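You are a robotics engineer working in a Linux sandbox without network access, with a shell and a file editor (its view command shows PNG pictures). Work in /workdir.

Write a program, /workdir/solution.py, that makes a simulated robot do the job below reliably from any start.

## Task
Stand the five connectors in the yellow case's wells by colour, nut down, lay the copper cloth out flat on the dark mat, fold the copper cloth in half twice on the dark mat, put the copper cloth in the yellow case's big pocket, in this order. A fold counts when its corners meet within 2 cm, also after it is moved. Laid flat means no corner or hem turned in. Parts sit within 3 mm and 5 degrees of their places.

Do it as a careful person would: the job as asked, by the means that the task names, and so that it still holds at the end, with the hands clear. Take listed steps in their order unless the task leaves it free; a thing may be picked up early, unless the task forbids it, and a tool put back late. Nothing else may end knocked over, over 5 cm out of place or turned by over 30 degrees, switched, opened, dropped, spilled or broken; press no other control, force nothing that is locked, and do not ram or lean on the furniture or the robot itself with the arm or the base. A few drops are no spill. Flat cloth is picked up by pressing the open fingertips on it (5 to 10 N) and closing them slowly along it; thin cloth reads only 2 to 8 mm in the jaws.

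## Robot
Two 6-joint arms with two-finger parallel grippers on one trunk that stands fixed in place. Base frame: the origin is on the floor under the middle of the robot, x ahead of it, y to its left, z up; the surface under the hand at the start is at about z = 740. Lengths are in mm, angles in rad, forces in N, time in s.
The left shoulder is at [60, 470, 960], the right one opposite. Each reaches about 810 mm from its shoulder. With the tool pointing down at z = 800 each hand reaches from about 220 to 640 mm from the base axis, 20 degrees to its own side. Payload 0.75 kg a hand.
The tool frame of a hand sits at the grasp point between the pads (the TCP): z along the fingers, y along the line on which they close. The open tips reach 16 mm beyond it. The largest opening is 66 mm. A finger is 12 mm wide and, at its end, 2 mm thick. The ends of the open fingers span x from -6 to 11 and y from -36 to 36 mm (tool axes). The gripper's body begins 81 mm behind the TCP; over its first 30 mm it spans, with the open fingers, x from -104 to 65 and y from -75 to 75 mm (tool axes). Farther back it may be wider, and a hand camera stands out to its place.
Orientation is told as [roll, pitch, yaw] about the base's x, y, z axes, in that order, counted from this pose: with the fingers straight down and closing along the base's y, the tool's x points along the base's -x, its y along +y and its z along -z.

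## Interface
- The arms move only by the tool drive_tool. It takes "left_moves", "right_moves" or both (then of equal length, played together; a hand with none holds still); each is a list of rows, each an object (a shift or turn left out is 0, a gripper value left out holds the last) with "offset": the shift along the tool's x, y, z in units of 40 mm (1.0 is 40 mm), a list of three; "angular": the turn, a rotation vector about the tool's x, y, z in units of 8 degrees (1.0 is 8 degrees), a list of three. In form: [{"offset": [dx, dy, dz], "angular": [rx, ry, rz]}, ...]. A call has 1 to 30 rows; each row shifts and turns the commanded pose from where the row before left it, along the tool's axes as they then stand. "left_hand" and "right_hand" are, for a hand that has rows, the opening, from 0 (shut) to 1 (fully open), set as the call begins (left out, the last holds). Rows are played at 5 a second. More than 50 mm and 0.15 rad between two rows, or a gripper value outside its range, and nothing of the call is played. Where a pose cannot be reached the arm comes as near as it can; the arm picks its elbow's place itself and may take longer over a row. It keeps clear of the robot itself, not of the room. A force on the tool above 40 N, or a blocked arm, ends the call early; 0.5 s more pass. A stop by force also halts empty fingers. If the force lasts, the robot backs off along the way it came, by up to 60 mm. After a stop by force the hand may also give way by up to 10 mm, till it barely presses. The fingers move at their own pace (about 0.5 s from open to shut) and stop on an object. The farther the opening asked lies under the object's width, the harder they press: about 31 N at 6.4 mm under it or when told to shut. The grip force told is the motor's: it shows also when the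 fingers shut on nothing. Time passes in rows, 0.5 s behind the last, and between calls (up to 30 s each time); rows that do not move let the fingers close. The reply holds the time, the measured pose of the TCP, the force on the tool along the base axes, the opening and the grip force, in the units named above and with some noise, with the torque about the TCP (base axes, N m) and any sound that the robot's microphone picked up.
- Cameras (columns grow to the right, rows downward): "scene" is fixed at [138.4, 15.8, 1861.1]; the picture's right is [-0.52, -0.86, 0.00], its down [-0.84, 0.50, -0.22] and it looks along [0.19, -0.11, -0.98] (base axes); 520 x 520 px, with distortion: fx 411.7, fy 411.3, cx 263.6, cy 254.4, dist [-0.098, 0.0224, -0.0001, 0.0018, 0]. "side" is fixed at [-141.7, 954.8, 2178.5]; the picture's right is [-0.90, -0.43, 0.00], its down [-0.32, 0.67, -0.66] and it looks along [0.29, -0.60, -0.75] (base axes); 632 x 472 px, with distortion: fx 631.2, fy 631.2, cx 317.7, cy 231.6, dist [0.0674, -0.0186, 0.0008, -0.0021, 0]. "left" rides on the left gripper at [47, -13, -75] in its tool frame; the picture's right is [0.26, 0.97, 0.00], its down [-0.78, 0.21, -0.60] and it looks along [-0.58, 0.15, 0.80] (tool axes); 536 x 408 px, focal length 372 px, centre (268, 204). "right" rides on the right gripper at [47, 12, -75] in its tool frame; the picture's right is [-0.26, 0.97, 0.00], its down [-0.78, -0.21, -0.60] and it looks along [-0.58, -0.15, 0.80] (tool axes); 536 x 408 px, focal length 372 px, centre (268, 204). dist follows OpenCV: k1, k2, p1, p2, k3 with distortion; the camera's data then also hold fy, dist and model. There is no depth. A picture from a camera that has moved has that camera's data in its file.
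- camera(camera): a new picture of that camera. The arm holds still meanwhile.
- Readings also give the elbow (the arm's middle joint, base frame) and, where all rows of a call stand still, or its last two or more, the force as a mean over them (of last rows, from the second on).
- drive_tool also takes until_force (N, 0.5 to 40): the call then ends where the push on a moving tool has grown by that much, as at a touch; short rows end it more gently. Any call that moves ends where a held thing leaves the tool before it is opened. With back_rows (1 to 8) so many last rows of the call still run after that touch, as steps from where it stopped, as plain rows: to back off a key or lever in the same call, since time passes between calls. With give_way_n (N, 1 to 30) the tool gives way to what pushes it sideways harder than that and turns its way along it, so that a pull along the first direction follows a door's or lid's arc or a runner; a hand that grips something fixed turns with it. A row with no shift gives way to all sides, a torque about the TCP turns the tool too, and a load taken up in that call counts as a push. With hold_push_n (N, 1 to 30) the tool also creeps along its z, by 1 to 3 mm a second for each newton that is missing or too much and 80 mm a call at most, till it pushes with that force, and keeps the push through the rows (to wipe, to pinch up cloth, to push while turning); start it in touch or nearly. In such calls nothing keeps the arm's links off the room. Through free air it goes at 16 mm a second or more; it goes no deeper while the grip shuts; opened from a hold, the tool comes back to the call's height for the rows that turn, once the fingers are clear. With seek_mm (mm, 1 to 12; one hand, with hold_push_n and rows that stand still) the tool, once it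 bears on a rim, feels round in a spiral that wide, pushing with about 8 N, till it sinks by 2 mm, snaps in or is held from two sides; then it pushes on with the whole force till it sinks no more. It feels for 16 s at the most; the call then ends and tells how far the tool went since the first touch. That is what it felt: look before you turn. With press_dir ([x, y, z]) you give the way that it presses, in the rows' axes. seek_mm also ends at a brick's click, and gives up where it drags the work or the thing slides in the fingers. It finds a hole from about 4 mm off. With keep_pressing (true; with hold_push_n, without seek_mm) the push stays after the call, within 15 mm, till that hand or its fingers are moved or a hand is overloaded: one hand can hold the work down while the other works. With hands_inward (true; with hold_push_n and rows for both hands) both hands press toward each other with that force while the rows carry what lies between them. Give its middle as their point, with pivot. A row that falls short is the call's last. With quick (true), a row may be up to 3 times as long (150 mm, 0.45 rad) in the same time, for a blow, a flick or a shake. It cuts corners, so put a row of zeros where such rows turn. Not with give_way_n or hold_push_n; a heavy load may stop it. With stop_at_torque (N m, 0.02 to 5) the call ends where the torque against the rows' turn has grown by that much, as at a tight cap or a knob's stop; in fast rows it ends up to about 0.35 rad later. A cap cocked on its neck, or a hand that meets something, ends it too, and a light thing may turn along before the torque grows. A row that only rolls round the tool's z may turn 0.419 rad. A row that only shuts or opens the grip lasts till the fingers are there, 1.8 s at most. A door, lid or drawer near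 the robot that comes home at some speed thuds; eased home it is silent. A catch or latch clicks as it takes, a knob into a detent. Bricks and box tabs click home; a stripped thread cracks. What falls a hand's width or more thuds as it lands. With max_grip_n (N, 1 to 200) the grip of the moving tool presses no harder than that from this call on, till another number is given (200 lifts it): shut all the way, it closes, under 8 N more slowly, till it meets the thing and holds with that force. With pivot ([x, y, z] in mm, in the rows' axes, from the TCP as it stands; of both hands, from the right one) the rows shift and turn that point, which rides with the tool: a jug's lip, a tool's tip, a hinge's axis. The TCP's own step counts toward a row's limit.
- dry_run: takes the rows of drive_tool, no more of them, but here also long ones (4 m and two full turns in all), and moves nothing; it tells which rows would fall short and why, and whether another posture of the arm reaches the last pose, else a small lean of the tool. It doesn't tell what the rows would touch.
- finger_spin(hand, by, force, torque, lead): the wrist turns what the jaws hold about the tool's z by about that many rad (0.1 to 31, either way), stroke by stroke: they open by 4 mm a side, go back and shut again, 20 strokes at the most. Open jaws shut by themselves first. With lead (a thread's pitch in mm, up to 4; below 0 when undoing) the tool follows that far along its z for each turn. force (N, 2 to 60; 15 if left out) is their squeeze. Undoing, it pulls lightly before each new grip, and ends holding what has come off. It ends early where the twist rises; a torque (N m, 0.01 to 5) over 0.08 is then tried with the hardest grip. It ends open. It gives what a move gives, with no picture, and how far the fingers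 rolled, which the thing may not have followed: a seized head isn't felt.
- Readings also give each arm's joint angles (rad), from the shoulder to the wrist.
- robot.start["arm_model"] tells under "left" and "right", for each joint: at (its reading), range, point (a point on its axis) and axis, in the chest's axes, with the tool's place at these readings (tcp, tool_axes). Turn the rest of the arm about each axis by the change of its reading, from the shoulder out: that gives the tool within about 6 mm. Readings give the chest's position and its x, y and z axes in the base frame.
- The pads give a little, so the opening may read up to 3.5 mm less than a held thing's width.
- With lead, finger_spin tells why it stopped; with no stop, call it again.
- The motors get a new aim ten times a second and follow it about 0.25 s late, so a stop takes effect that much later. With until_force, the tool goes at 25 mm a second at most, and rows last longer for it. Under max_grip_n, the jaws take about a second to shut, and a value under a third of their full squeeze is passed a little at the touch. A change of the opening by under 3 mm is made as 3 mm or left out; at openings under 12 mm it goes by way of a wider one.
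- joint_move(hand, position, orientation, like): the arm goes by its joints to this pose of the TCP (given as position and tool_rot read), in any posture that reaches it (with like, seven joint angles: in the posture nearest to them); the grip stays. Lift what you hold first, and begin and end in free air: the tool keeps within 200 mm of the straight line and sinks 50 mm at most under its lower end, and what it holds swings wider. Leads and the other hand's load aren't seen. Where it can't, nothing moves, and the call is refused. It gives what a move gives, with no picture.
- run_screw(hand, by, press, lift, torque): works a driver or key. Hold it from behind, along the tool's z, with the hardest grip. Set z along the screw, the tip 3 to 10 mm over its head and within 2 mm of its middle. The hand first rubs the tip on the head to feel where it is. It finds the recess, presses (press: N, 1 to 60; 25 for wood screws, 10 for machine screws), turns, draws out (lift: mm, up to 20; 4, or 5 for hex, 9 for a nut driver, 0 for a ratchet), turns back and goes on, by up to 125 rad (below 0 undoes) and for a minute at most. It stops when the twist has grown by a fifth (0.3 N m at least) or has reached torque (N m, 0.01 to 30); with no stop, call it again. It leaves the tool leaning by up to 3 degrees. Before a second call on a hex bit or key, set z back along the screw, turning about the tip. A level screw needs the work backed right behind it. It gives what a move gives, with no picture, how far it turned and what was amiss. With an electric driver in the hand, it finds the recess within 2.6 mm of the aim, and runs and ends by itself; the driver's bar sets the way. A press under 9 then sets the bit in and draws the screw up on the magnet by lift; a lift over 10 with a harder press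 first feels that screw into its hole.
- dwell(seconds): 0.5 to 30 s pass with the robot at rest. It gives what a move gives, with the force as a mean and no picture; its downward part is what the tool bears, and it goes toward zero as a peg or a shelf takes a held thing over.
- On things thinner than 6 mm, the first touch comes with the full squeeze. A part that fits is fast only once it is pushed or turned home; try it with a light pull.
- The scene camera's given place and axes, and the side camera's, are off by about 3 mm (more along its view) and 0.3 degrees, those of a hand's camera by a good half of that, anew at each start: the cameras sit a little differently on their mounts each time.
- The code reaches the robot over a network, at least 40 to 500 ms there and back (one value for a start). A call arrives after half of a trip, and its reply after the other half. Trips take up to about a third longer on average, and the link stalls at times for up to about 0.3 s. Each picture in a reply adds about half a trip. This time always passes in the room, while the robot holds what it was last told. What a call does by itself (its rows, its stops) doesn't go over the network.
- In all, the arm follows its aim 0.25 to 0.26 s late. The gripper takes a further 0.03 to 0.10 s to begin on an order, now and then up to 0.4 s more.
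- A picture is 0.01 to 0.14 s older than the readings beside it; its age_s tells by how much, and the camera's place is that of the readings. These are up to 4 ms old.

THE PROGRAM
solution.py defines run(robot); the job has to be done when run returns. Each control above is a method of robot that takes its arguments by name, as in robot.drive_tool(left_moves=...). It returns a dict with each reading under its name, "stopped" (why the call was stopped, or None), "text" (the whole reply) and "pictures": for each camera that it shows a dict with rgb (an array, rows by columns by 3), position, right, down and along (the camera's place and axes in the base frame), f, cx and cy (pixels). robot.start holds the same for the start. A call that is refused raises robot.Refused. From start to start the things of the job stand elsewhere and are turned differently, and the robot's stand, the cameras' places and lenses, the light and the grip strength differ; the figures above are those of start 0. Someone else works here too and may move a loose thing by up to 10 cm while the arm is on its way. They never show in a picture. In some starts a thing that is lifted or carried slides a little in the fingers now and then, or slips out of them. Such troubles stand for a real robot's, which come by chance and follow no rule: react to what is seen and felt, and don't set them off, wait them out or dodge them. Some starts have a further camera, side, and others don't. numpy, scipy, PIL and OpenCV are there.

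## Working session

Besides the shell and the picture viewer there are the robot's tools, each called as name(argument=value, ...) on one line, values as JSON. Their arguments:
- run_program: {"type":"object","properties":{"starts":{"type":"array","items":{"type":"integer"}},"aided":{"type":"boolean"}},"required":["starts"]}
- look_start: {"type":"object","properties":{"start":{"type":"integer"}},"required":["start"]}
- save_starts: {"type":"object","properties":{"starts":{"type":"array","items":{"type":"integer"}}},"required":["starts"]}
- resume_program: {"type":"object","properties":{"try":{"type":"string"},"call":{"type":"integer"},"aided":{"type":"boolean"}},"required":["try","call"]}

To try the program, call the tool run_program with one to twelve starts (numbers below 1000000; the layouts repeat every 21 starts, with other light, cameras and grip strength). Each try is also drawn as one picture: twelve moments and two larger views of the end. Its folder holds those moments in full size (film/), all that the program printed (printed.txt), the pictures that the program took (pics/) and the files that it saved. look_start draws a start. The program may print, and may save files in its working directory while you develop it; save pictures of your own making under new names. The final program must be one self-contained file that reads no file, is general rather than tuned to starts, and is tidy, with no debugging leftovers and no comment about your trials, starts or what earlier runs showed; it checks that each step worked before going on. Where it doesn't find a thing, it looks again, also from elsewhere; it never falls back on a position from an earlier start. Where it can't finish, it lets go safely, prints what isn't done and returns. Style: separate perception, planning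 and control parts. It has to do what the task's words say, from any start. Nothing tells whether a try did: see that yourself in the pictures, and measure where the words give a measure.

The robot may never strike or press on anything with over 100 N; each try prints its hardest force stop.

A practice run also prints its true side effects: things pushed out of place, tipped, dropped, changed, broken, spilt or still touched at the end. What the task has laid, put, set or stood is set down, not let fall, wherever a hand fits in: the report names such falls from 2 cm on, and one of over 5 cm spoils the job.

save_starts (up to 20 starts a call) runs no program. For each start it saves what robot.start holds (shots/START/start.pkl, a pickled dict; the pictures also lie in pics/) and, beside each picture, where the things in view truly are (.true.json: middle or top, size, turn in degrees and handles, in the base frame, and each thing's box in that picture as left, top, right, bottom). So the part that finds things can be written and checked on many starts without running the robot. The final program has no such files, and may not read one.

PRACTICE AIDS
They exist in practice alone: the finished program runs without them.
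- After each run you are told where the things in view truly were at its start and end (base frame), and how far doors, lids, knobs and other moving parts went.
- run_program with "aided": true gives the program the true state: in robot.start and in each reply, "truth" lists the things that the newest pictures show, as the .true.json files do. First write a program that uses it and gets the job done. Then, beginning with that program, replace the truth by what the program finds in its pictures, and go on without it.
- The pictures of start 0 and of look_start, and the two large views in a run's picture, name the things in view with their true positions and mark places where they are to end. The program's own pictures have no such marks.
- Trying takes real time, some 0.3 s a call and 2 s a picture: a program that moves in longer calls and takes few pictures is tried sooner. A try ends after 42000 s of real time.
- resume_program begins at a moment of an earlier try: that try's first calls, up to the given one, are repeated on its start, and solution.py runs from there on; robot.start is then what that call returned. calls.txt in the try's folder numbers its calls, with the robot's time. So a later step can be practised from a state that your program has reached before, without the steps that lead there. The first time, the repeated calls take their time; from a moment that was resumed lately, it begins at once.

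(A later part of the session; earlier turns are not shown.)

View /workdir/pics/a.png

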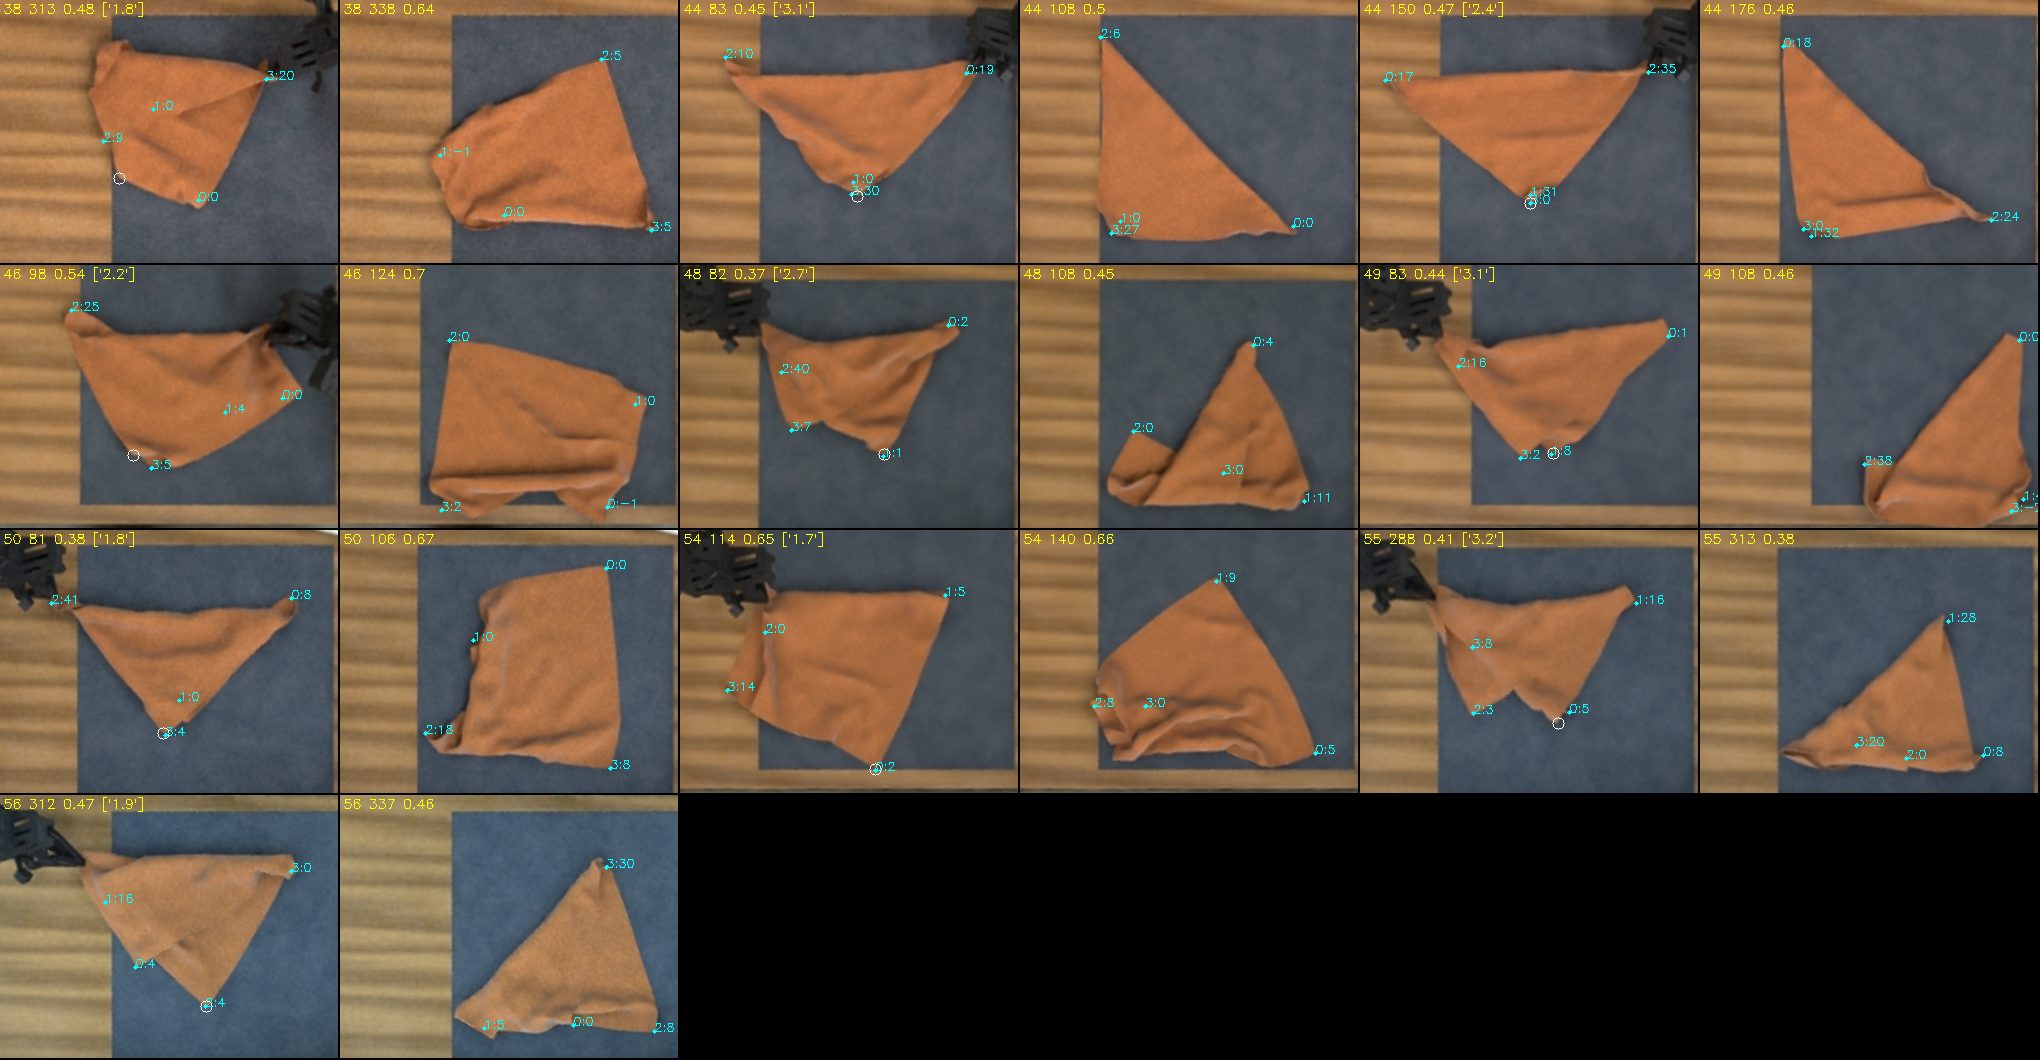

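```bash
cd /workdir; wc -l src/*.py; cat src/80_cloth.py
```

```text
   269 src/10_geometry.py
   395 src/20_vision.py
   186 src/30_connectors.py
   184 src/35_cloth.py
   179 src/40_planning.py
   139 src/50_control.py
    98 src/60_survey.py
   271 src/70_seating.py
   459 src/80_cloth.py
    71 src/90_packing.py
  2251 total


# ======================================================================================
# Control: the cloth
# ======================================================================================

SIDE = {"left": 1, "right": -1}
SLOW_GRIP, FIRM_GRIP = 7.8, 25.0
SLOW_JAW_STEP = 1.65
SAME_FACE, OTHER_FACE = 1, -1


class Pinch:
    """A way to pinch up an edge: the inner finger stands on cloth of that bulk, the outer one sweeps the mat.

    depth is how far the middle between the open fingers lies inside the edge.
    """

    def __init__(self, gap, depth, push, bulk=0.0, most_tilt=0.0):
        self.gap, self.depth, self.push, self.bulk, self.most_tilt = gap, depth, push, bulk, most_tilt

    def tilt(self, gap):
        """The tilt that keeps the outer finger down at that opening."""
        return min(np.arcsin(min(1.0, self.bulk / max(gap, 1.0))), self.most_tilt) + 1.5 * DEG

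    def sweep(self, gap, outer, count):
        """Rows that keep the inner fingertip still while the fingers close. outer: the sign of the way outward."""
        def about_inner(opening):
            return frame(np.eye(3), (0, -outer * opening / 2, TIP))

        frames = [np.eye(4)]
        for k in range(1, count + 1):
            opening = max(0.0, gap - 2 * SLOW_JAW_STEP * k)
            roll = twist(np.r_[outer * (self.tilt(opening) - self.tilt(gap)), 0, 0, 0, 0, 0])
            frames.append(about_inner(gap + 6) @ roll @ np.linalg.inv(about_inner(opening)))
        return [twist_of(np.linalg.inv(a) @ b) for a, b in zip(frames, frames[1:])]


# Pinches that are tried one after another till one holds.
ONE_LAYER = [Pinch(38, 12, 5), Pinch(46, 16, 5), Pinch(56, 21, 6)]
FOUR_LAYERS = [Pinch(48, 11, 6, 6.5, 0.33), Pinch(60, 18, 7, 6.5, 0.33)]
RIDGES = [(42, 7), (46, 8.5)]


def in_reach(poses):
    if any(p is None for p in poses.values()):
        raise Setback("the cloth is out of reach")
    return poses


class Hold:
    """How a hand holds a tip: its yaw and lean at the pinch, the way to its outer finger, where on
    the flat cloth the fingertips are, counted from the tip, and which face is to come up."""

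    SLIP = 3.5

    def __init__(self, p, gap, tip):
        self.yaw, self.lean, self.face = p[3], p[4:], SAME_FACE
        self.outer = left_of(way(p[3])) * np.sign(left_of(way(p[3])) @ tip.outward)
        self.skew = wrap(heading(self.outer) - heading(tip.outward))
        offset = moved(frame_of(p), TIP * UP)[:2] - (gap / 2 - self.SLIP) * self.outer - tip.xy
        self.depth, self.aside = -offset @ tip.outward, offset @ left_of(tip.outward)

    def place(self, tip):
        """Where the fingertips are when the held tip lies there."""
        return tip.xy - self.depth * tip.outward + self.face * self.aside * left_of(tip.outward)

    def turn(self, outward):
        """The turn of the hand after which the held tip lies that way."""
        return wrap(heading(self.face * turned(outward, self.face * self.skew)) - heading(self.outer))


class Handling:
    """Takes, carries and lays the cloth."""

    # The fingers let go low and tilted outward: a tip that was bent upright would stay raised.
    LAY_TILT, LAY_HEIGHT = 0.6, 17.0

    def __init__(self, job):
        self.job, self.rig, self.arms = job, job.rig, job.rig.arms
        self.held = {}

    def shape(self):
        return self.job.first_seen(Shape.seen_in, "cloth", [hand for hand in HANDS if hand not in self.held])

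    def floor(self, hand, xy=None):
        """The height at which this hand meets what lies under the cloth."""
        z = MAT_Z if xy is None else support_z(xy, self.job.mat, self.job.case)
        return z + self.job.touch[HANDS.index(hand)]

    def holds(self, hand):
        return 0.9 < self.rig.gap(hand) < 20

    def tips(self, hand):
        return moved(self.rig.tool(hand), TIP * UP)

    def move(self, stations, **options):
        """Leads the hands through stations (hand: pose)."""
        stopped = self.rig.glide({hand: [station[hand] for station in stations] for hand in stations[0]}, **options)
        if stopped and stopped != OUT_OF_REACH:
            raise Setback(stopped)

    def carry(self, stations, **options):
        self.move(stations, **options)
        if not all(self.holds(hand) for hand in stations[0]):
            raise Setback("the cloth has left the fingers")

    def hover(self, poses):
        """Brings the open hands to these poses from above."""
        over = {hand: self.arms[hand].reaching(p[:2], 870, p[3], p[4:]) for hand, p in poses.items()}
        near = all(norm(self.rig.pose(hand)[:2] - p[:2]) < 75 for hand, p in poses.items())
        self.move([over] * (not near) + [poses], pace=25 if near else 45, gaps=dict.fromkeys(poses, FULL_GAP), rest=1)

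    def pinch_poses(self, spots, pinch):
        return in_reach({hand: pinch_pose(self.arms[hand], tip.flat(), self.floor(hand, tip.xy) + pinch.bulk / 2,
                                          pinch.depth, pinch.tilt(pinch.gap)) for hand, tip in spots.items()})

    def locate(self, spots, poses):
        """Looks at each tip from two places over its pinch."""
        views = {hand: [] for hand in spots}
        for inward in (50, 0):
            self.hover({hand: backed(poses[hand], 50) - np.r_[inward * tip.outward + 14 * way(poses[hand][3]), 0, 0, 0, 0]
                        for hand, tip in spots.items()})
            for hand in spots:
                views[hand].append(self.rig.look(hand))
        found = {hand: tip_in_space(*views[hand], tip, self.floor(hand, tip.xy), 32) for hand, tip in spots.items()}
        if None in found.values():
            raise Setback("a corner is not where it was")
        return found

    def take(self, spots, pinches=ONE_LAYER, aimed=True):
        """Pinches a tip with each hand; if aimed, where the hand's camera shows it."""
        spots, waiting = dict(spots), list(spots)
        for pinch in pinches:
            if aimed:
                seeking = {hand: spots[hand] for hand in waiting}
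                spots.update(self.locate(seeking, self.pinch_poses(seeking, pinch)))
            poses = self.pinch_poses({hand: spots[hand] for hand in waiting}, pinch)
            self.hover({hand: backed(p, 42) for hand, p in poses.items()})
            self.rig.descend(poses, [30, 20], backed)
            for hand in waiting if aimed else []:
                seen = tip_near(self.rig.look(hand), spots[hand], self.floor(hand, spots[hand].xy), 10) or spots[hand]
                poses[hand][:2] += seen.xy - spots[hand].xy
                spots[hand] = seen
            self.touch_down(poses, pinch.gap, pinch.push)
            self.held.update({hand: Hold(self.rig.pose(hand), pinch.gap, spots[hand].flat()) for hand in waiting})
            self.shut(waiting, pinch.push, pinch)
            waiting = self.empty_handed(waiting)
            if not waiting:
                return spots
        raise Setback("the fingers get no hold on the cloth")

    def ridge_poses(self, spots, lean=0.0):
        return in_reach({hand: ridge_pose(self.arms[hand], spot, self.floor(hand, spot.xy), lean)
                         for hand, spot in spots.items()})

    def take_ridges(self, spots, lean=0.0):
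        """Pinches a ridge of the upper layer with each hand, with as much cloth from either side."""
        waiting = list(spots)
        for gap, push in RIDGES:
            poses = self.ridge_poses({hand: spots[hand] for hand in waiting}, lean)
            self.rig.descend(poses, [30, 20], backed)
            self.touch_down(poses, gap, push)
            self.held.update({hand: Hold(self.rig.pose(hand), gap, spots[hand]) for hand in waiting})
            self.shut(waiting, push)
            waiting = self.empty_handed(waiting)
            if not waiting:
                return
        raise Setback("the fingers get no hold on the cloth")

    def empty_handed(self, hands):
        """Opens and lifts those of the hands that have shut on nothing. Gives them."""
        empty = [hand for hand in hands if not self.holds(hand)]
        if empty:
            self.rig.still(empty, 1, gaps=dict.fromkeys(empty, 20))
            self.move([self.lift_off(empty, 40)])
        return empty

    def touch_down(self, poses, gap, push):
        """Presses the open fingertips down at these poses."""
        rig = self.rig
        for height in (12, 10, 9):
            rig.descend(poses, [height], gaps=dict.fromkeys(poses, gap))
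            if all(norm(rig.pose(hand)[:2] - p[:2]) < 2.5 for hand, p in poses.items()):
                break
        rig.descend(poses, [3, -2])
        for _ in range(3):
            rig.still(poses, 4, hold_push_n=push)
            heights = {hand: rig.pose(hand)[2] - p[2] for hand, p in poses.items()}
            if max(heights.values()) < 6:
                break
        for hand, height in heights.items():
            self.job.touch[HANDS.index(hand)] += 0.3 * np.clip(height, -3, 3)

    def shut(self, hands, push, pinch=None):
        """Closes slowly; with the hands at rest, or moving as a pinch at an edge calls for."""
        count = int(max(self.rig.gap(hand) for hand in hands) / 2 / SLOW_JAW_STEP) + 4
        rows = dict.fromkeys(hands, [np.zeros(6)] * count)
        for hand in hands if pinch else []:
            outer = np.sign(self.rig.tool(hand)[:2, 1] @ self.held[hand].outer)
            rows[hand] = pinch.sweep(self.rig.gap(hand), outer, count)
        shut = dict.fromkeys(hands, 0)
        self.rig.drive(rows, gaps=shut, hold_push_n=push, max_grip_n=SLOW_GRIP)
        self.rig.still(hands, 2, gaps=shut, hold_push_n=push, max_grip_n=FIRM_GRIP)

    def station(self, places, height, turns, leans=None):
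        """Poses with the fingertips that high over the mat, each hand turned from its yaw at the pinch."""
        poses = {}
        for hand, xy in places.items():
            arm = self.arms[hand]
            yaw = np.clip(self.held[hand].yaw + turns[hand], arm.bearing(xy) - 2.3, arm.bearing(xy) + 2.3)
            poses[hand] = arm.reaching(xy, self.floor(hand) + height, yaw, leans[hand] if leans else (0.0, 0.0))
        return poses

    def over(self, targets, height, tilt=0.0, shift=(0.0, 0.0)):
        """Poses that have the held tips over their targets."""
        return self.station({hand: self.held[hand].place(tip) + shift for hand, tip in targets.items()}, height,
                            {hand: self.held[hand].turn(tip.outward) for hand, tip in targets.items()},
                            {hand: -tilt * tip.outward for hand, tip in targets.items()})

    def lift_off(self, hands, height=30):
        return {hand: raised(self.rig.pose(hand), height) for hand in hands}

    def release(self, poses, gap=22):
        """Comes down to the poses, opens and draws the fingers back, so that nothing is taken along."""
        self.rig.descend(poses, [12, 5, 0])
        self.rig.still(poses, 1, gaps=dict.fromkeys(poses, gap))
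        away = {hand: withdrawn(p, 40) for hand, p in poses.items()}
        self.move([away, {hand: raised(p, 30) for hand, p in away.items()}], pace=12)
        for hand in poses:
            del self.held[hand]

    def lay_down(self, targets):
        self.release(self.over(targets, self.LAY_HEIGHT, self.LAY_TILT))

    def let_go(self):
        """Lowers whatever the hands still hold to the mat, and opens them."""
        holding = [hand for hand in self.held if self.holds(hand)]
        places = {hand: self.tips(hand)[:2] for hand in holding}
        if any(self.tips(hand)[2] > MAT_Z + 40 for hand in holding):
            middle = np.mean(list(places.values()), 0)
            shift = np.clip((420, self.job.mat[1] / 2) - middle, -400, 400)
            turns = dict.fromkeys(holding, 0.0)
            places = {hand: xy + shift for hand, xy in places.items()}
            height = max(self.tips(hand)[2] for hand in holding) - MAT_Z
            self.rig.glide({hand: [self.station({hand: xy}, z, turns)[hand] for z in (max(height, 130), 30)]
                            for hand, xy in places.items()}, pace=20)
        self.rig.still(HANDS, 2, gaps=dict.fromkeys(HANDS, 40))
        self.held = {}


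class Spreading(Handling):
    """Lays the cloth out flat."""

    PRESSING_ROWS = 10

    def fetch(self, shape):
        """Takes the cloth by its middle, wherever it is, and lays it in a heap on the left of the mat."""
        spot = shape.core()
        hand = min(HANDS, key=lambda hand: norm(spot - self.arms[hand].shoulder[:2]))
        spots = {hand: Tip(spot, spot - self.arms[hand].shoulder[:2])}
        self.hover({hand: backed(self.ridge_poses(spots)[hand], 60)})
        self.take_ridges(spots)
        heap = np.array([380.0, 30.0 + 90 * (hand == "left")])
        self.carry([self.lift_off([hand]), self.station({hand: spot}, 340, {hand: 0.0}),
                    self.station({hand: heap + (0, 60)}, 340, {hand: 0.0})], pace=25)
        self.release(self.station({hand: heap}, 45, {hand: 0.0}), 40)

    def open_out(self, shape):
        """From a heap by way of a roll and a triangle, which show the corners one after the other."""
        self.take({"left": best_tip(self.arms["left"], shape)})
        self.draw_out(shape.middle)
        self.take({"right": self.shape().farthest((0.0, -1.0))})
        corner = self.lay_triangle()
        neighbours = [tip for tip in self.shape().tips()
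                      if -55 < norm(tip.xy - corner.xy) - CLOTH_SIDE < 35 and tip.xy[0] < corner.xy[0] - 120]
        if not neighbours:
            raise Setback("no second corner shows")
        self.take({"right": neighbours[0]})
        self.lay_by_edge()

    def draw_out(self, start):
        """Hangs the cloth from the left hand and draws it out to the left: a corner ends up as its tail."""
        x, hold, leftward = max(340, self.job.mat[0] - 125), self.held["left"], way(np.pi / 2)
        yaw_as_it_lay, hold.face = hold.yaw + hold.turn(leftward), OTHER_FACE
        if abs(yaw_as_it_lay) < abs(hold.yaw + hold.turn(leftward)):
            hold.face = SAME_FACE

        def station(xy, height, share=1.0):
            return self.station({"left": xy}, height, {"left": share * hold.turn(leftward)})

        self.carry([self.lift_off(["left"]), station(start, 250, 0.4), station((x + 20, 180), 475, 0.8),
                    station((x, -75), 470)], pace=30, rest=4)
        self.carry([station((x, y), height) for y, height in ((-55, 390), (95, 250), (300, 60), (385, 30))], pace=24)

    def lay_triangle(self):
        """Lifts the roll by both ends and lays it so that its loose corners point to the robot.

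        The left hand keeps its corner. Gives where that lies.
        """
        half = norm(self.tips("left") - self.tips("right")) / 2 - 2
        middle = np.array([545, self.job.mat[1] / 2 + 40])
        ends = {hand: Tip(middle, (0, SIDE[hand])).inside(-half - self.held[hand].depth) for hand in HANDS}

        def over(shift, height, tilt=0.0):
            return self.over(ends, height, tilt, shift)

        self.carry([self.lift_off(HANDS), over((-205, 90), 170), over((-250, 10), 290)], pace=24, rest=4)
        self.carry([over((-235, 0), 215), over((-45, 0), 50, 0.3), over((0, 0), 26, 0.5)], pace=20)
        self.lay_down({"right": ends["right"]})
        return ends["left"]

    def lay_again(self, shape):
        corners = shape.corners()
        spots = self.take(best_edge(self.arms, zip(corners, corners[1:] + corners[:1]), shape))
        for hold in self.held.values():
            hold.face = OTHER_FACE if turns_over(spots, shape) else SAME_FACE
        self.lay_by_edge()

    def lay_by_edge(self):
        """Hangs the cloth from two neighbouring corners and lays it toward the robot, its far hem dragging."""
        middle = cloth_place(self.job.mat)
        targets = {hand: Tip(middle + (-CLOTH_SIDE / 2, SIDE[hand] * CLOTH_SIDE / 2), (-1, SIDE[hand])) for hand in HANDS}

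        def over(run, height, tilt=0.0):
            return self.over(targets, height, tilt, (run, 0))

        start, first = self.lift_off(HANDS), over(200, 300)
        half_way = {hand: (start[hand] + first[hand]) / 2 for hand in HANDS}
        self.carry([start, half_way, first, over(300, 345)], pace=25, rest=2)
        self.carry([over(run, height) for run, height in ((240, 270), (150, 215), (40, 215), (10, 345))], pace=28)
        farthest = min(370, self.job.mat[0] + MAT_HALF - targets["left"].xy[0] - 18)
        self.carry([over(farthest, 340)], pace=25, rest=4)
        self.carry([over(*step) for step in ((farthest - 35, 285), (235, 262), (130, 190), (32, 80, 0.2), (4, 34, 0.45))], pace=20)
        self.lay_down(targets)

    def iron(self, shape):
        """Strokes flat whatever is turned in or up, and the corner that is to lie on top of the packet."""
        corners = shape.frame()
        dents = [dent.xy + dent.flaw * dent.outward for dent in shape.dents(MOST_DENT)]
        ends = [corners[3], *(xy for xy in corners[:3] if shape.beyond(xy) > 8),
                *(xy for xy in dents if norm(corners - xy).min() > 45)]
        for hand, other in (HANDS, HANDS[::-1]):
            pin = shape.middle + (0, 72 * SIDE[other])
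            own = [end for end in ends if SIDE[hand] * (end[1] - shape.middle[1]) > 0]
            if own:
                self.pin_down(other, pin)
            for end in own:
                self.stroke(hand, Tip(end, end - shape.middle), 34 + max(0.0, shape.beyond(end)))

    def pin_down(self, hand, xy):
        """Presses the cloth to the mat there with one hand, while the other one makes room."""
        other = HANDS[1 - HANDS.index(hand)]
        pin = self.arms[hand].reaching(xy, self.floor(hand), self.arms[hand].bearing(xy))
        aside = (xy[0] - 60, xy[1] + 260 * SIDE[other])
        waiting = self.arms[other].reaching(aside, self.floor(other) + 70, self.arms[other].bearing(aside))
        lifted = {hand: self.lift_off([hand], 45 * (self.tips(hand)[2] < 850))[hand] for hand in HANDS}
        self.move([lifted, {hand: raised(pin, 50), other: waiting}], pace=40, gaps=dict.fromkeys(HANDS, 8))
        self.rig.descend({hand: pin}, [25, 10, 0])
        self.rig.still([hand], 4, hold_push_n=8, keep_pressing=True)

    def stroke(self, hand, end, length):
        """Draws the fingertips lightly over the cloth, outward to that end, and presses it down."""
        arm = self.arms[hand]
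        yaw = arm.bearing(end.xy) + wrap(heading(end.outward) - arm.bearing(end.xy), np.pi / 2)
        start, finish = (arm.reaching(end.inside(depth).xy, self.floor(hand) + 1, yaw) for depth in (length, 5))
        self.move([{hand: raised(start, 45)}], pace=35)
        self.rig.descend({hand: start}, [22, 10, 1])
        self.rig.still([hand], 3, hold_push_n=3)
        self.rig.slide(hand, start, finish, 3)
        self.rig.descend({hand: finish}, [0])
        self.rig.still([hand], self.PRESSING_ROWS, hold_push_n=3)
        self.move([self.lift_off([hand], 45)], pace=25)


class Folding(Handling):
    """Folds the flat cloth twice and puts it into the pocket.

    For a fold the hands lift the cloth by the line of the crease, so that its halves hang
    side by side, and lay them down together.
    """

    # The way down: how far the hands are short of their landing, their height, the share of their tilt.
    DRAPE = [(202, 164, 0.0), (182, 140, 0.0), (130, 112, 0.0), (65, 70, 0.3), (15, 30, 0.8), (0, 12, 1.0)]
    # A pinch takes one open layer only, so the first fold leaves the lower hem bare by this much.
    BARE_HEM = 6.5
    # On that hem the fingers stand with their outer edges; later they lean on to make room for the far hand.
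    ON_BARE_HEM = 0.42
    LEANING_BACK = np.array([0.62, 0.0])

    def take_hems(self, hems, bite=10.0, lean=0.0):
        """Pinches a ridge that runs in from each hem, where the hand's camera shows that."""
        self.hover({hand: backed(p, 42) for hand, p in self.ridge_poses(hems, lean).items()})
        found = self.find_hems(hems)
        self.take_ridges({hand: hem.inside(bite) for hand, hem in found.items()}, lean)

    def find_hems(self, hems):
        found = {hand: hem_near(self.rig.look(hand), hem, self.floor(hand)) for hand, hem in hems.items()}
        if None in found.values():
            raise Setback("a hem is not where it was")
        return found

    def drape(self, ends, trailing, tilts, aside=0.0):
        """Lifts the cloth and lays it so that it trails behind the hands, which come in from aside."""
        turns = dict.fromkeys(ends, 0.0)

        def station(places, height, share):
            leans = {hand: self.held[hand].lean + share * np.array(tilts[hand]) for hand in ends}
            return self.station(places, height, turns, leans)

        def over(run, height, share):
            shift = run * trailing + aside * np.clip((run - 130) / 70, 0, 1) * left_of(trailing)
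            return station({hand: xy + shift for hand, xy in ends.items()}, height, share)

        hanging, *sinking, landed = (over(*step) for step in self.DRAPE)
        lifted = station({hand: self.tips(hand)[:2] for hand in ends}, 178, 0.0)
        self.carry([self.lift_off(ends, 25), lifted, hanging], pace=16, rest=3)
        self.carry(sinking, pace=16)
        self.release(landed)

    def halve(self, shape):
        """The first fold: its crease comes to lie across the mat, away from the robot."""
        right, _, left, near = side_middles(shape.frame())
        shift = self.BARE_HEM / 2 * near.outward
        self.take_hems({"left": left.shifted(shift), "right": right.shifted(shift)})
        half = norm(self.tips("left") - self.tips("right")) / 2 + 1
        middle = strip_place(self.job.mat)
        self.drape({hand: middle + (0, SIDE[hand] * half) for hand in HANDS}, way(np.pi), dict.fromkeys(HANDS, (-0.3, 0)))

    def quarter(self, shape):
        """The second fold: its crease comes to lie toward the case."""
        _, far, _, near = side_middles(shape.frame())
        self.take_hems({"left": near}, 0.5, self.ON_BARE_HEM)
        self.held["left"].lean = self.LEANING_BACK
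        self.move([self.station({"left": self.tips("left")[:2]}, 6, {"left": 0.0}, {"left": self.LEANING_BACK})], pace=12)
        self.take_hems({"right": far})
        span = norm(self.tips("left") - self.tips("right")) + 1
        end = packet_place(self.job.case)
        self.drape({"left": end, "right": end + (span, 0)}, way(np.pi / 2), {"left": (-0.2, 0), "right": (0, 0.4)}, end[0] - 320)

    def stow(self, shape):
        """Takes the packet by the middle of its last fold, where no layer can be missed, and tows it into the pocket."""
        self.job.find_landmarks()
        self.take({"right": side_middles(shape.frame())[0]}, FOUR_LAYERS, aimed=False)
        start, entry = self.tips("right")[:2], pocket_entry(self.job.case)
        inward = entry.outward

        def station(xy, height, tilt=0.0):
            return self.station({"right": xy}, height, {"right": self.held["right"].turn(inward)},
                                {"right": -tilt * inward})

        def beyond_wall(run, height, tilt=0.0):
            return station(entry.xy + run * inward + 10 * np.clip(1 - run / 150, 0, 1) * left_of(inward), height, tilt)

        way_left = (entry.xy - start) @ inward
        run_up = [station(start + 0.4 * (entry.xy - start), 45)] * int(way_left > 60)
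        over_wall = [beyond_wall(run, height) for run, height in ((-20, 72), (40, 70), (100, 55)) if run > 15 - way_left]
        self.carry([self.lift_off(["right"], 25), *run_up, *over_wall, beyond_wall(172, 28)], pace=12)
        self.release(beyond_wall(182, 16, 0.3), 30)
```

```bash
cd /workdir; cat src/50_control.py; cat src/90_packing.py
```

```text
# ======================================================================================
# Control: the robot's calls, in true poses
# ======================================================================================

OUT_OF_REACH = "out of reach"


class Rig:
    """Moves the hands and takes pictures, with the arms' errors taken out."""

    MAX_ROWS = 30

    def __init__(self, robot):
        self.robot = robot
        self.readings = {key: value for key, value in robot.start.items() if key != "pictures"}
        chest = np.array(self.readings["chest position"])
        self.arms = {hand: Arm(self.readings["arm_model"][hand], chest) for hand in HANDS}
        self.aims = {hand: self.read_frame(hand) for hand in HANDS}
        self.fixed_cameras = [camera for camera in ("scene", "side") if camera in robot.start.get("pictures", {})]
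        self.tones = {}
        self.scene_twist = np.zeros(6)

    def call(self, control, **arguments):
        reply = getattr(self.robot, control)(**arguments)
        self.readings.update({key: value for key, value in reply.items() if key != "pictures"})
        return reply

    def joints(self, hand):
        return np.array(self.readings[hand + "_joint angles"])[Arm.JOINTS]

    def read_frame(self, hand):
        rotation = Rotation.from_euler("xyz", self.readings[hand + "_tool_rot"]).as_matrix()
        return frame(rotation @ FINGERS_DOWN, self.readings[hand + "_position"])

    def tool(self, hand):
        return self.arms[hand].correction(self.joints(hand)) @ self.read_frame(hand)

    def pose(self, hand):
        tool = self.tool(hand)
        return pose_of(tool, self.arms[hand].bearing(tool[:3, 3]) - self.joints(hand)[5] * self.arms[hand].roll_sign)

    def lag(self, hand):
        """The twist from where the hand was told to be to where it is."""
        return twist_of(np.linalg.inv(self.aims[hand]) @ self.read_frame(hand))

    def gap(self, hand):
        return self.readings[hand + "_finger_gap"]

    def look(self, camera):
        view = View(self.call("camera", camera=camera)["pictures"][camera], self.tones.get(camera))
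        if camera in HANDS:
            view.joints, view.tool, view.gap = self.joints(camera), self.tool(camera), self.gap(camera)
            view.frame = self.arms[camera].true_camera(view.joints, view.read_frame)
        elif camera == "scene":
            view.frame = view.read_frame @ twist(self.scene_twist)
        return view

    def rows(self, hand, poses, start, longest=1.0):
        """Rows that lead from the read frame start through the true poses."""
        arm, q, rows = self.arms[hand], self.joints(hand), []
        for p in poses:
            solved = arm.joints_for(p, 0.0)
            q = q if solved is None else solved
            goal = np.linalg.inv(arm.correction(q)) @ frame_of(p)
            step = np.linalg.inv(start) @ goal
            shift, rotvec = step[:3, 3], rotvec_of(step[:3, :3])
            shift = shift * min(1.0, longest * 49 / max(norm(shift), 1e-9))
            rotvec = rotvec * min(1.0, longest * 0.148 / max(norm(rotvec), 1e-9))
            rows.append(np.r_[rotvec, shift])
            start = start @ twist(rows[-1])
        return rows

    @staticmethod
    def moves(rows):
        return {hand + "_moves": [{"offset": (s[3:] / 40).tolist(), "angular": (s[:3] / (8 * DEG)).tolist()}
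                                  for s in steps] for hand, steps in rows.items()}

    def drive(self, rows, gaps=None, **options):
        """Plays rows (hand: list of twists in the tool's axes). Gives why it stopped, or None."""
        count = len(next(iter(rows.values())))
        for first in range(0, count, self.MAX_ROWS):
            part = {hand: steps[first:first + self.MAX_ROWS] for hand, steps in rows.items()}
            arguments = self.moves(part)
            if first == 0:
                arguments.update({hand + "_hand": float(gap / FULL_GAP) for hand, gap in (gaps or {}).items()})
            reply = self.call("drive_tool", **arguments, **options)
            stopped = reply["stopped"] or (OUT_OF_REACH if OUT_OF_REACH in reply["text"] else None)
            for hand, steps in part.items():
                for step in steps:
                    self.aims[hand] = self.aims[hand] @ twist(step)
                if stopped or norm(self.lag(hand)[3:]) > 45:
                    self.aims[hand] = self.read_frame(hand)
                elif "hold_push_n" in options:
                    self.aims[hand] = self.aims[hand] @ frame(np.eye(3), self.lag(hand)[5] * UP)
            if stopped:
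                return stopped
        return None

    def glide(self, paths, pace=35.0, gaps=None, rest=0, heed=0.2, **options):
        """Leads the hands through their poses (hand: list of poses), pace mm a row.

        heed: the share of the joints' present lag that the way makes up for.
        """
        paths = {hand: [self.pose(hand), *path] for hand, path in paths.items()}
        legs = {hand: list(zip(path, path[1:])) for hand, path in paths.items()}
        poses = {hand: [] for hand in paths}
        for leg in zip(*legs.values()):
            count = max(max(norm(b[:3] - a[:3]) / pace, norm(b[3:] - a[3:]) / min(0.125, pace / 150))
                        for a, b in leg)
            count = max(1, int(np.ceil(count - 0.2)))
            for hand, (a, b) in zip(paths, leg):
                poses[hand] += [a + (b - a) * (k + 1) / count for k in range(count)]
        for hand in paths:
            self.aims[hand] = self.aims[hand] @ twist(heed * self.lag(hand))
        rows = {hand: self.rows(hand, poses[hand], self.aims[hand]) + [np.zeros(6)] * rest
                for hand in paths}
        return self.drive(rows, gaps, **options)

    def settle(self, goals, **options):
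        """A short step to the goals (hand: pose) that makes up for the joints' present lag."""
        if self.glide({hand: [goal] for hand, goal in goals.items()}, pace=5, heed=0.75, **options):
            raise Setback("the way is blocked")

    def descend(self, goals, heights, offset=raised, **options):
        """Comes down on the goals step by step. The joints keep turning one way, so their lag is steady."""
        for height in heights:
            self.settle({hand: offset(goal, height) for hand, goal in goals.items()}, **options)

    def slide(self, hand, start, finish, push):
        """Moves the pressing hand as from one pose to the other."""
        poses = np.linspace(start, finish, int(norm(finish[:2] - start[:2]) / 10) + 2)
        frames = [frame_of(p) for p in poses]
        rows = [twist_of(np.linalg.inv(a) @ b) for a, b in zip(frames, frames[1:])]
        self.drive({hand: rows}, hold_push_n=push)

    def still(self, hands, count, gaps=None, **options):
        return self.drive({hand: [np.zeros(6)] * count for hand in hands}, gaps, **options)


class Packing:
    """Looks at the cloth and takes the step that its state calls for, till it lies folded in the pocket."""

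    MOST_STEPS = 24
    FOLD_SLACK = 13.0

    def __init__(self, job):
        self.job, self.spreading, self.folding = job, Spreading(job), Folding(job)
        self.history = []

    def last(self, *steps):
        return bool(self.history) and self.history[-1] in steps

    def twice(self, step):
        return self.history[-2:] == [step] * 2

    def next_step(self, shape):
        """What to do with cloth of that shape; None if it is packed."""
        spreading, folding, half = self.spreading, self.folding, CLOTH_SIDE / 2
        if self.last(folding.stow) and beyond_pocket(shape, self.job.case) < 6:
            return None
        if self.last(folding.quarter, folding.stow) and measures(shape, half, half, self.FOLD_SLACK + 5):
            return folding.stow
        if self.last(folding.halve, folding.quarter) and measures(shape, half, CLOTH_SIDE, self.FOLD_SLACK):
            return folding.quarter
        if is_square(shape) and lies_ready(shape, self.job.mat):
            if self.last(spreading.iron, folding.halve) and not shape.dents(MOST_DENT):
                return folding.halve
            if not self.twice(spreading.iron):
                return spreading.iron
        if shape.share > 0.68:
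            return spreading.lay_again
        stuck = self.twice(spreading.open_out) or self.last(folding.halve, folding.quarter, folding.stow)
        return spreading.fetch if stuck or not best_tip(self.job.rig.arms["left"], shape) else spreading.open_out

    def run(self):
        """Gives whether the folded cloth lies in the pocket."""
        for _ in range(self.MOST_STEPS):
            shape = self.spreading.shape()
            step = self.next_step(shape)
            if step is None:
                return True
            self.history.append(step)
            try:
                step(shape)
            except Setback:
                step.__self__.let_go()
        return False


def do_job(job):
    """Gives what is not done."""
    job.survey()
    undone = [f"the {name} connector is not in its well" for name in Seating(job).run()]
    job.find_landmarks()
    if not Packing(job).run():
        undone.append("the cloth does not lie folded twice in the pocket")
    return undone


def run(robot):
    job = Job(robot)
    try:
        undone = do_job(job)
    except (Setback, robot.Refused) as trouble:
        undone = [f"the job was broken off: {trouble}"]
        job.rig.still(HANDS, 2, gaps=dict.fromkeys(HANDS, FULL_GAP))
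    job.park(*HANDS)
    print("Not done: " + "; ".join(undone) if undone else "Done.")
```

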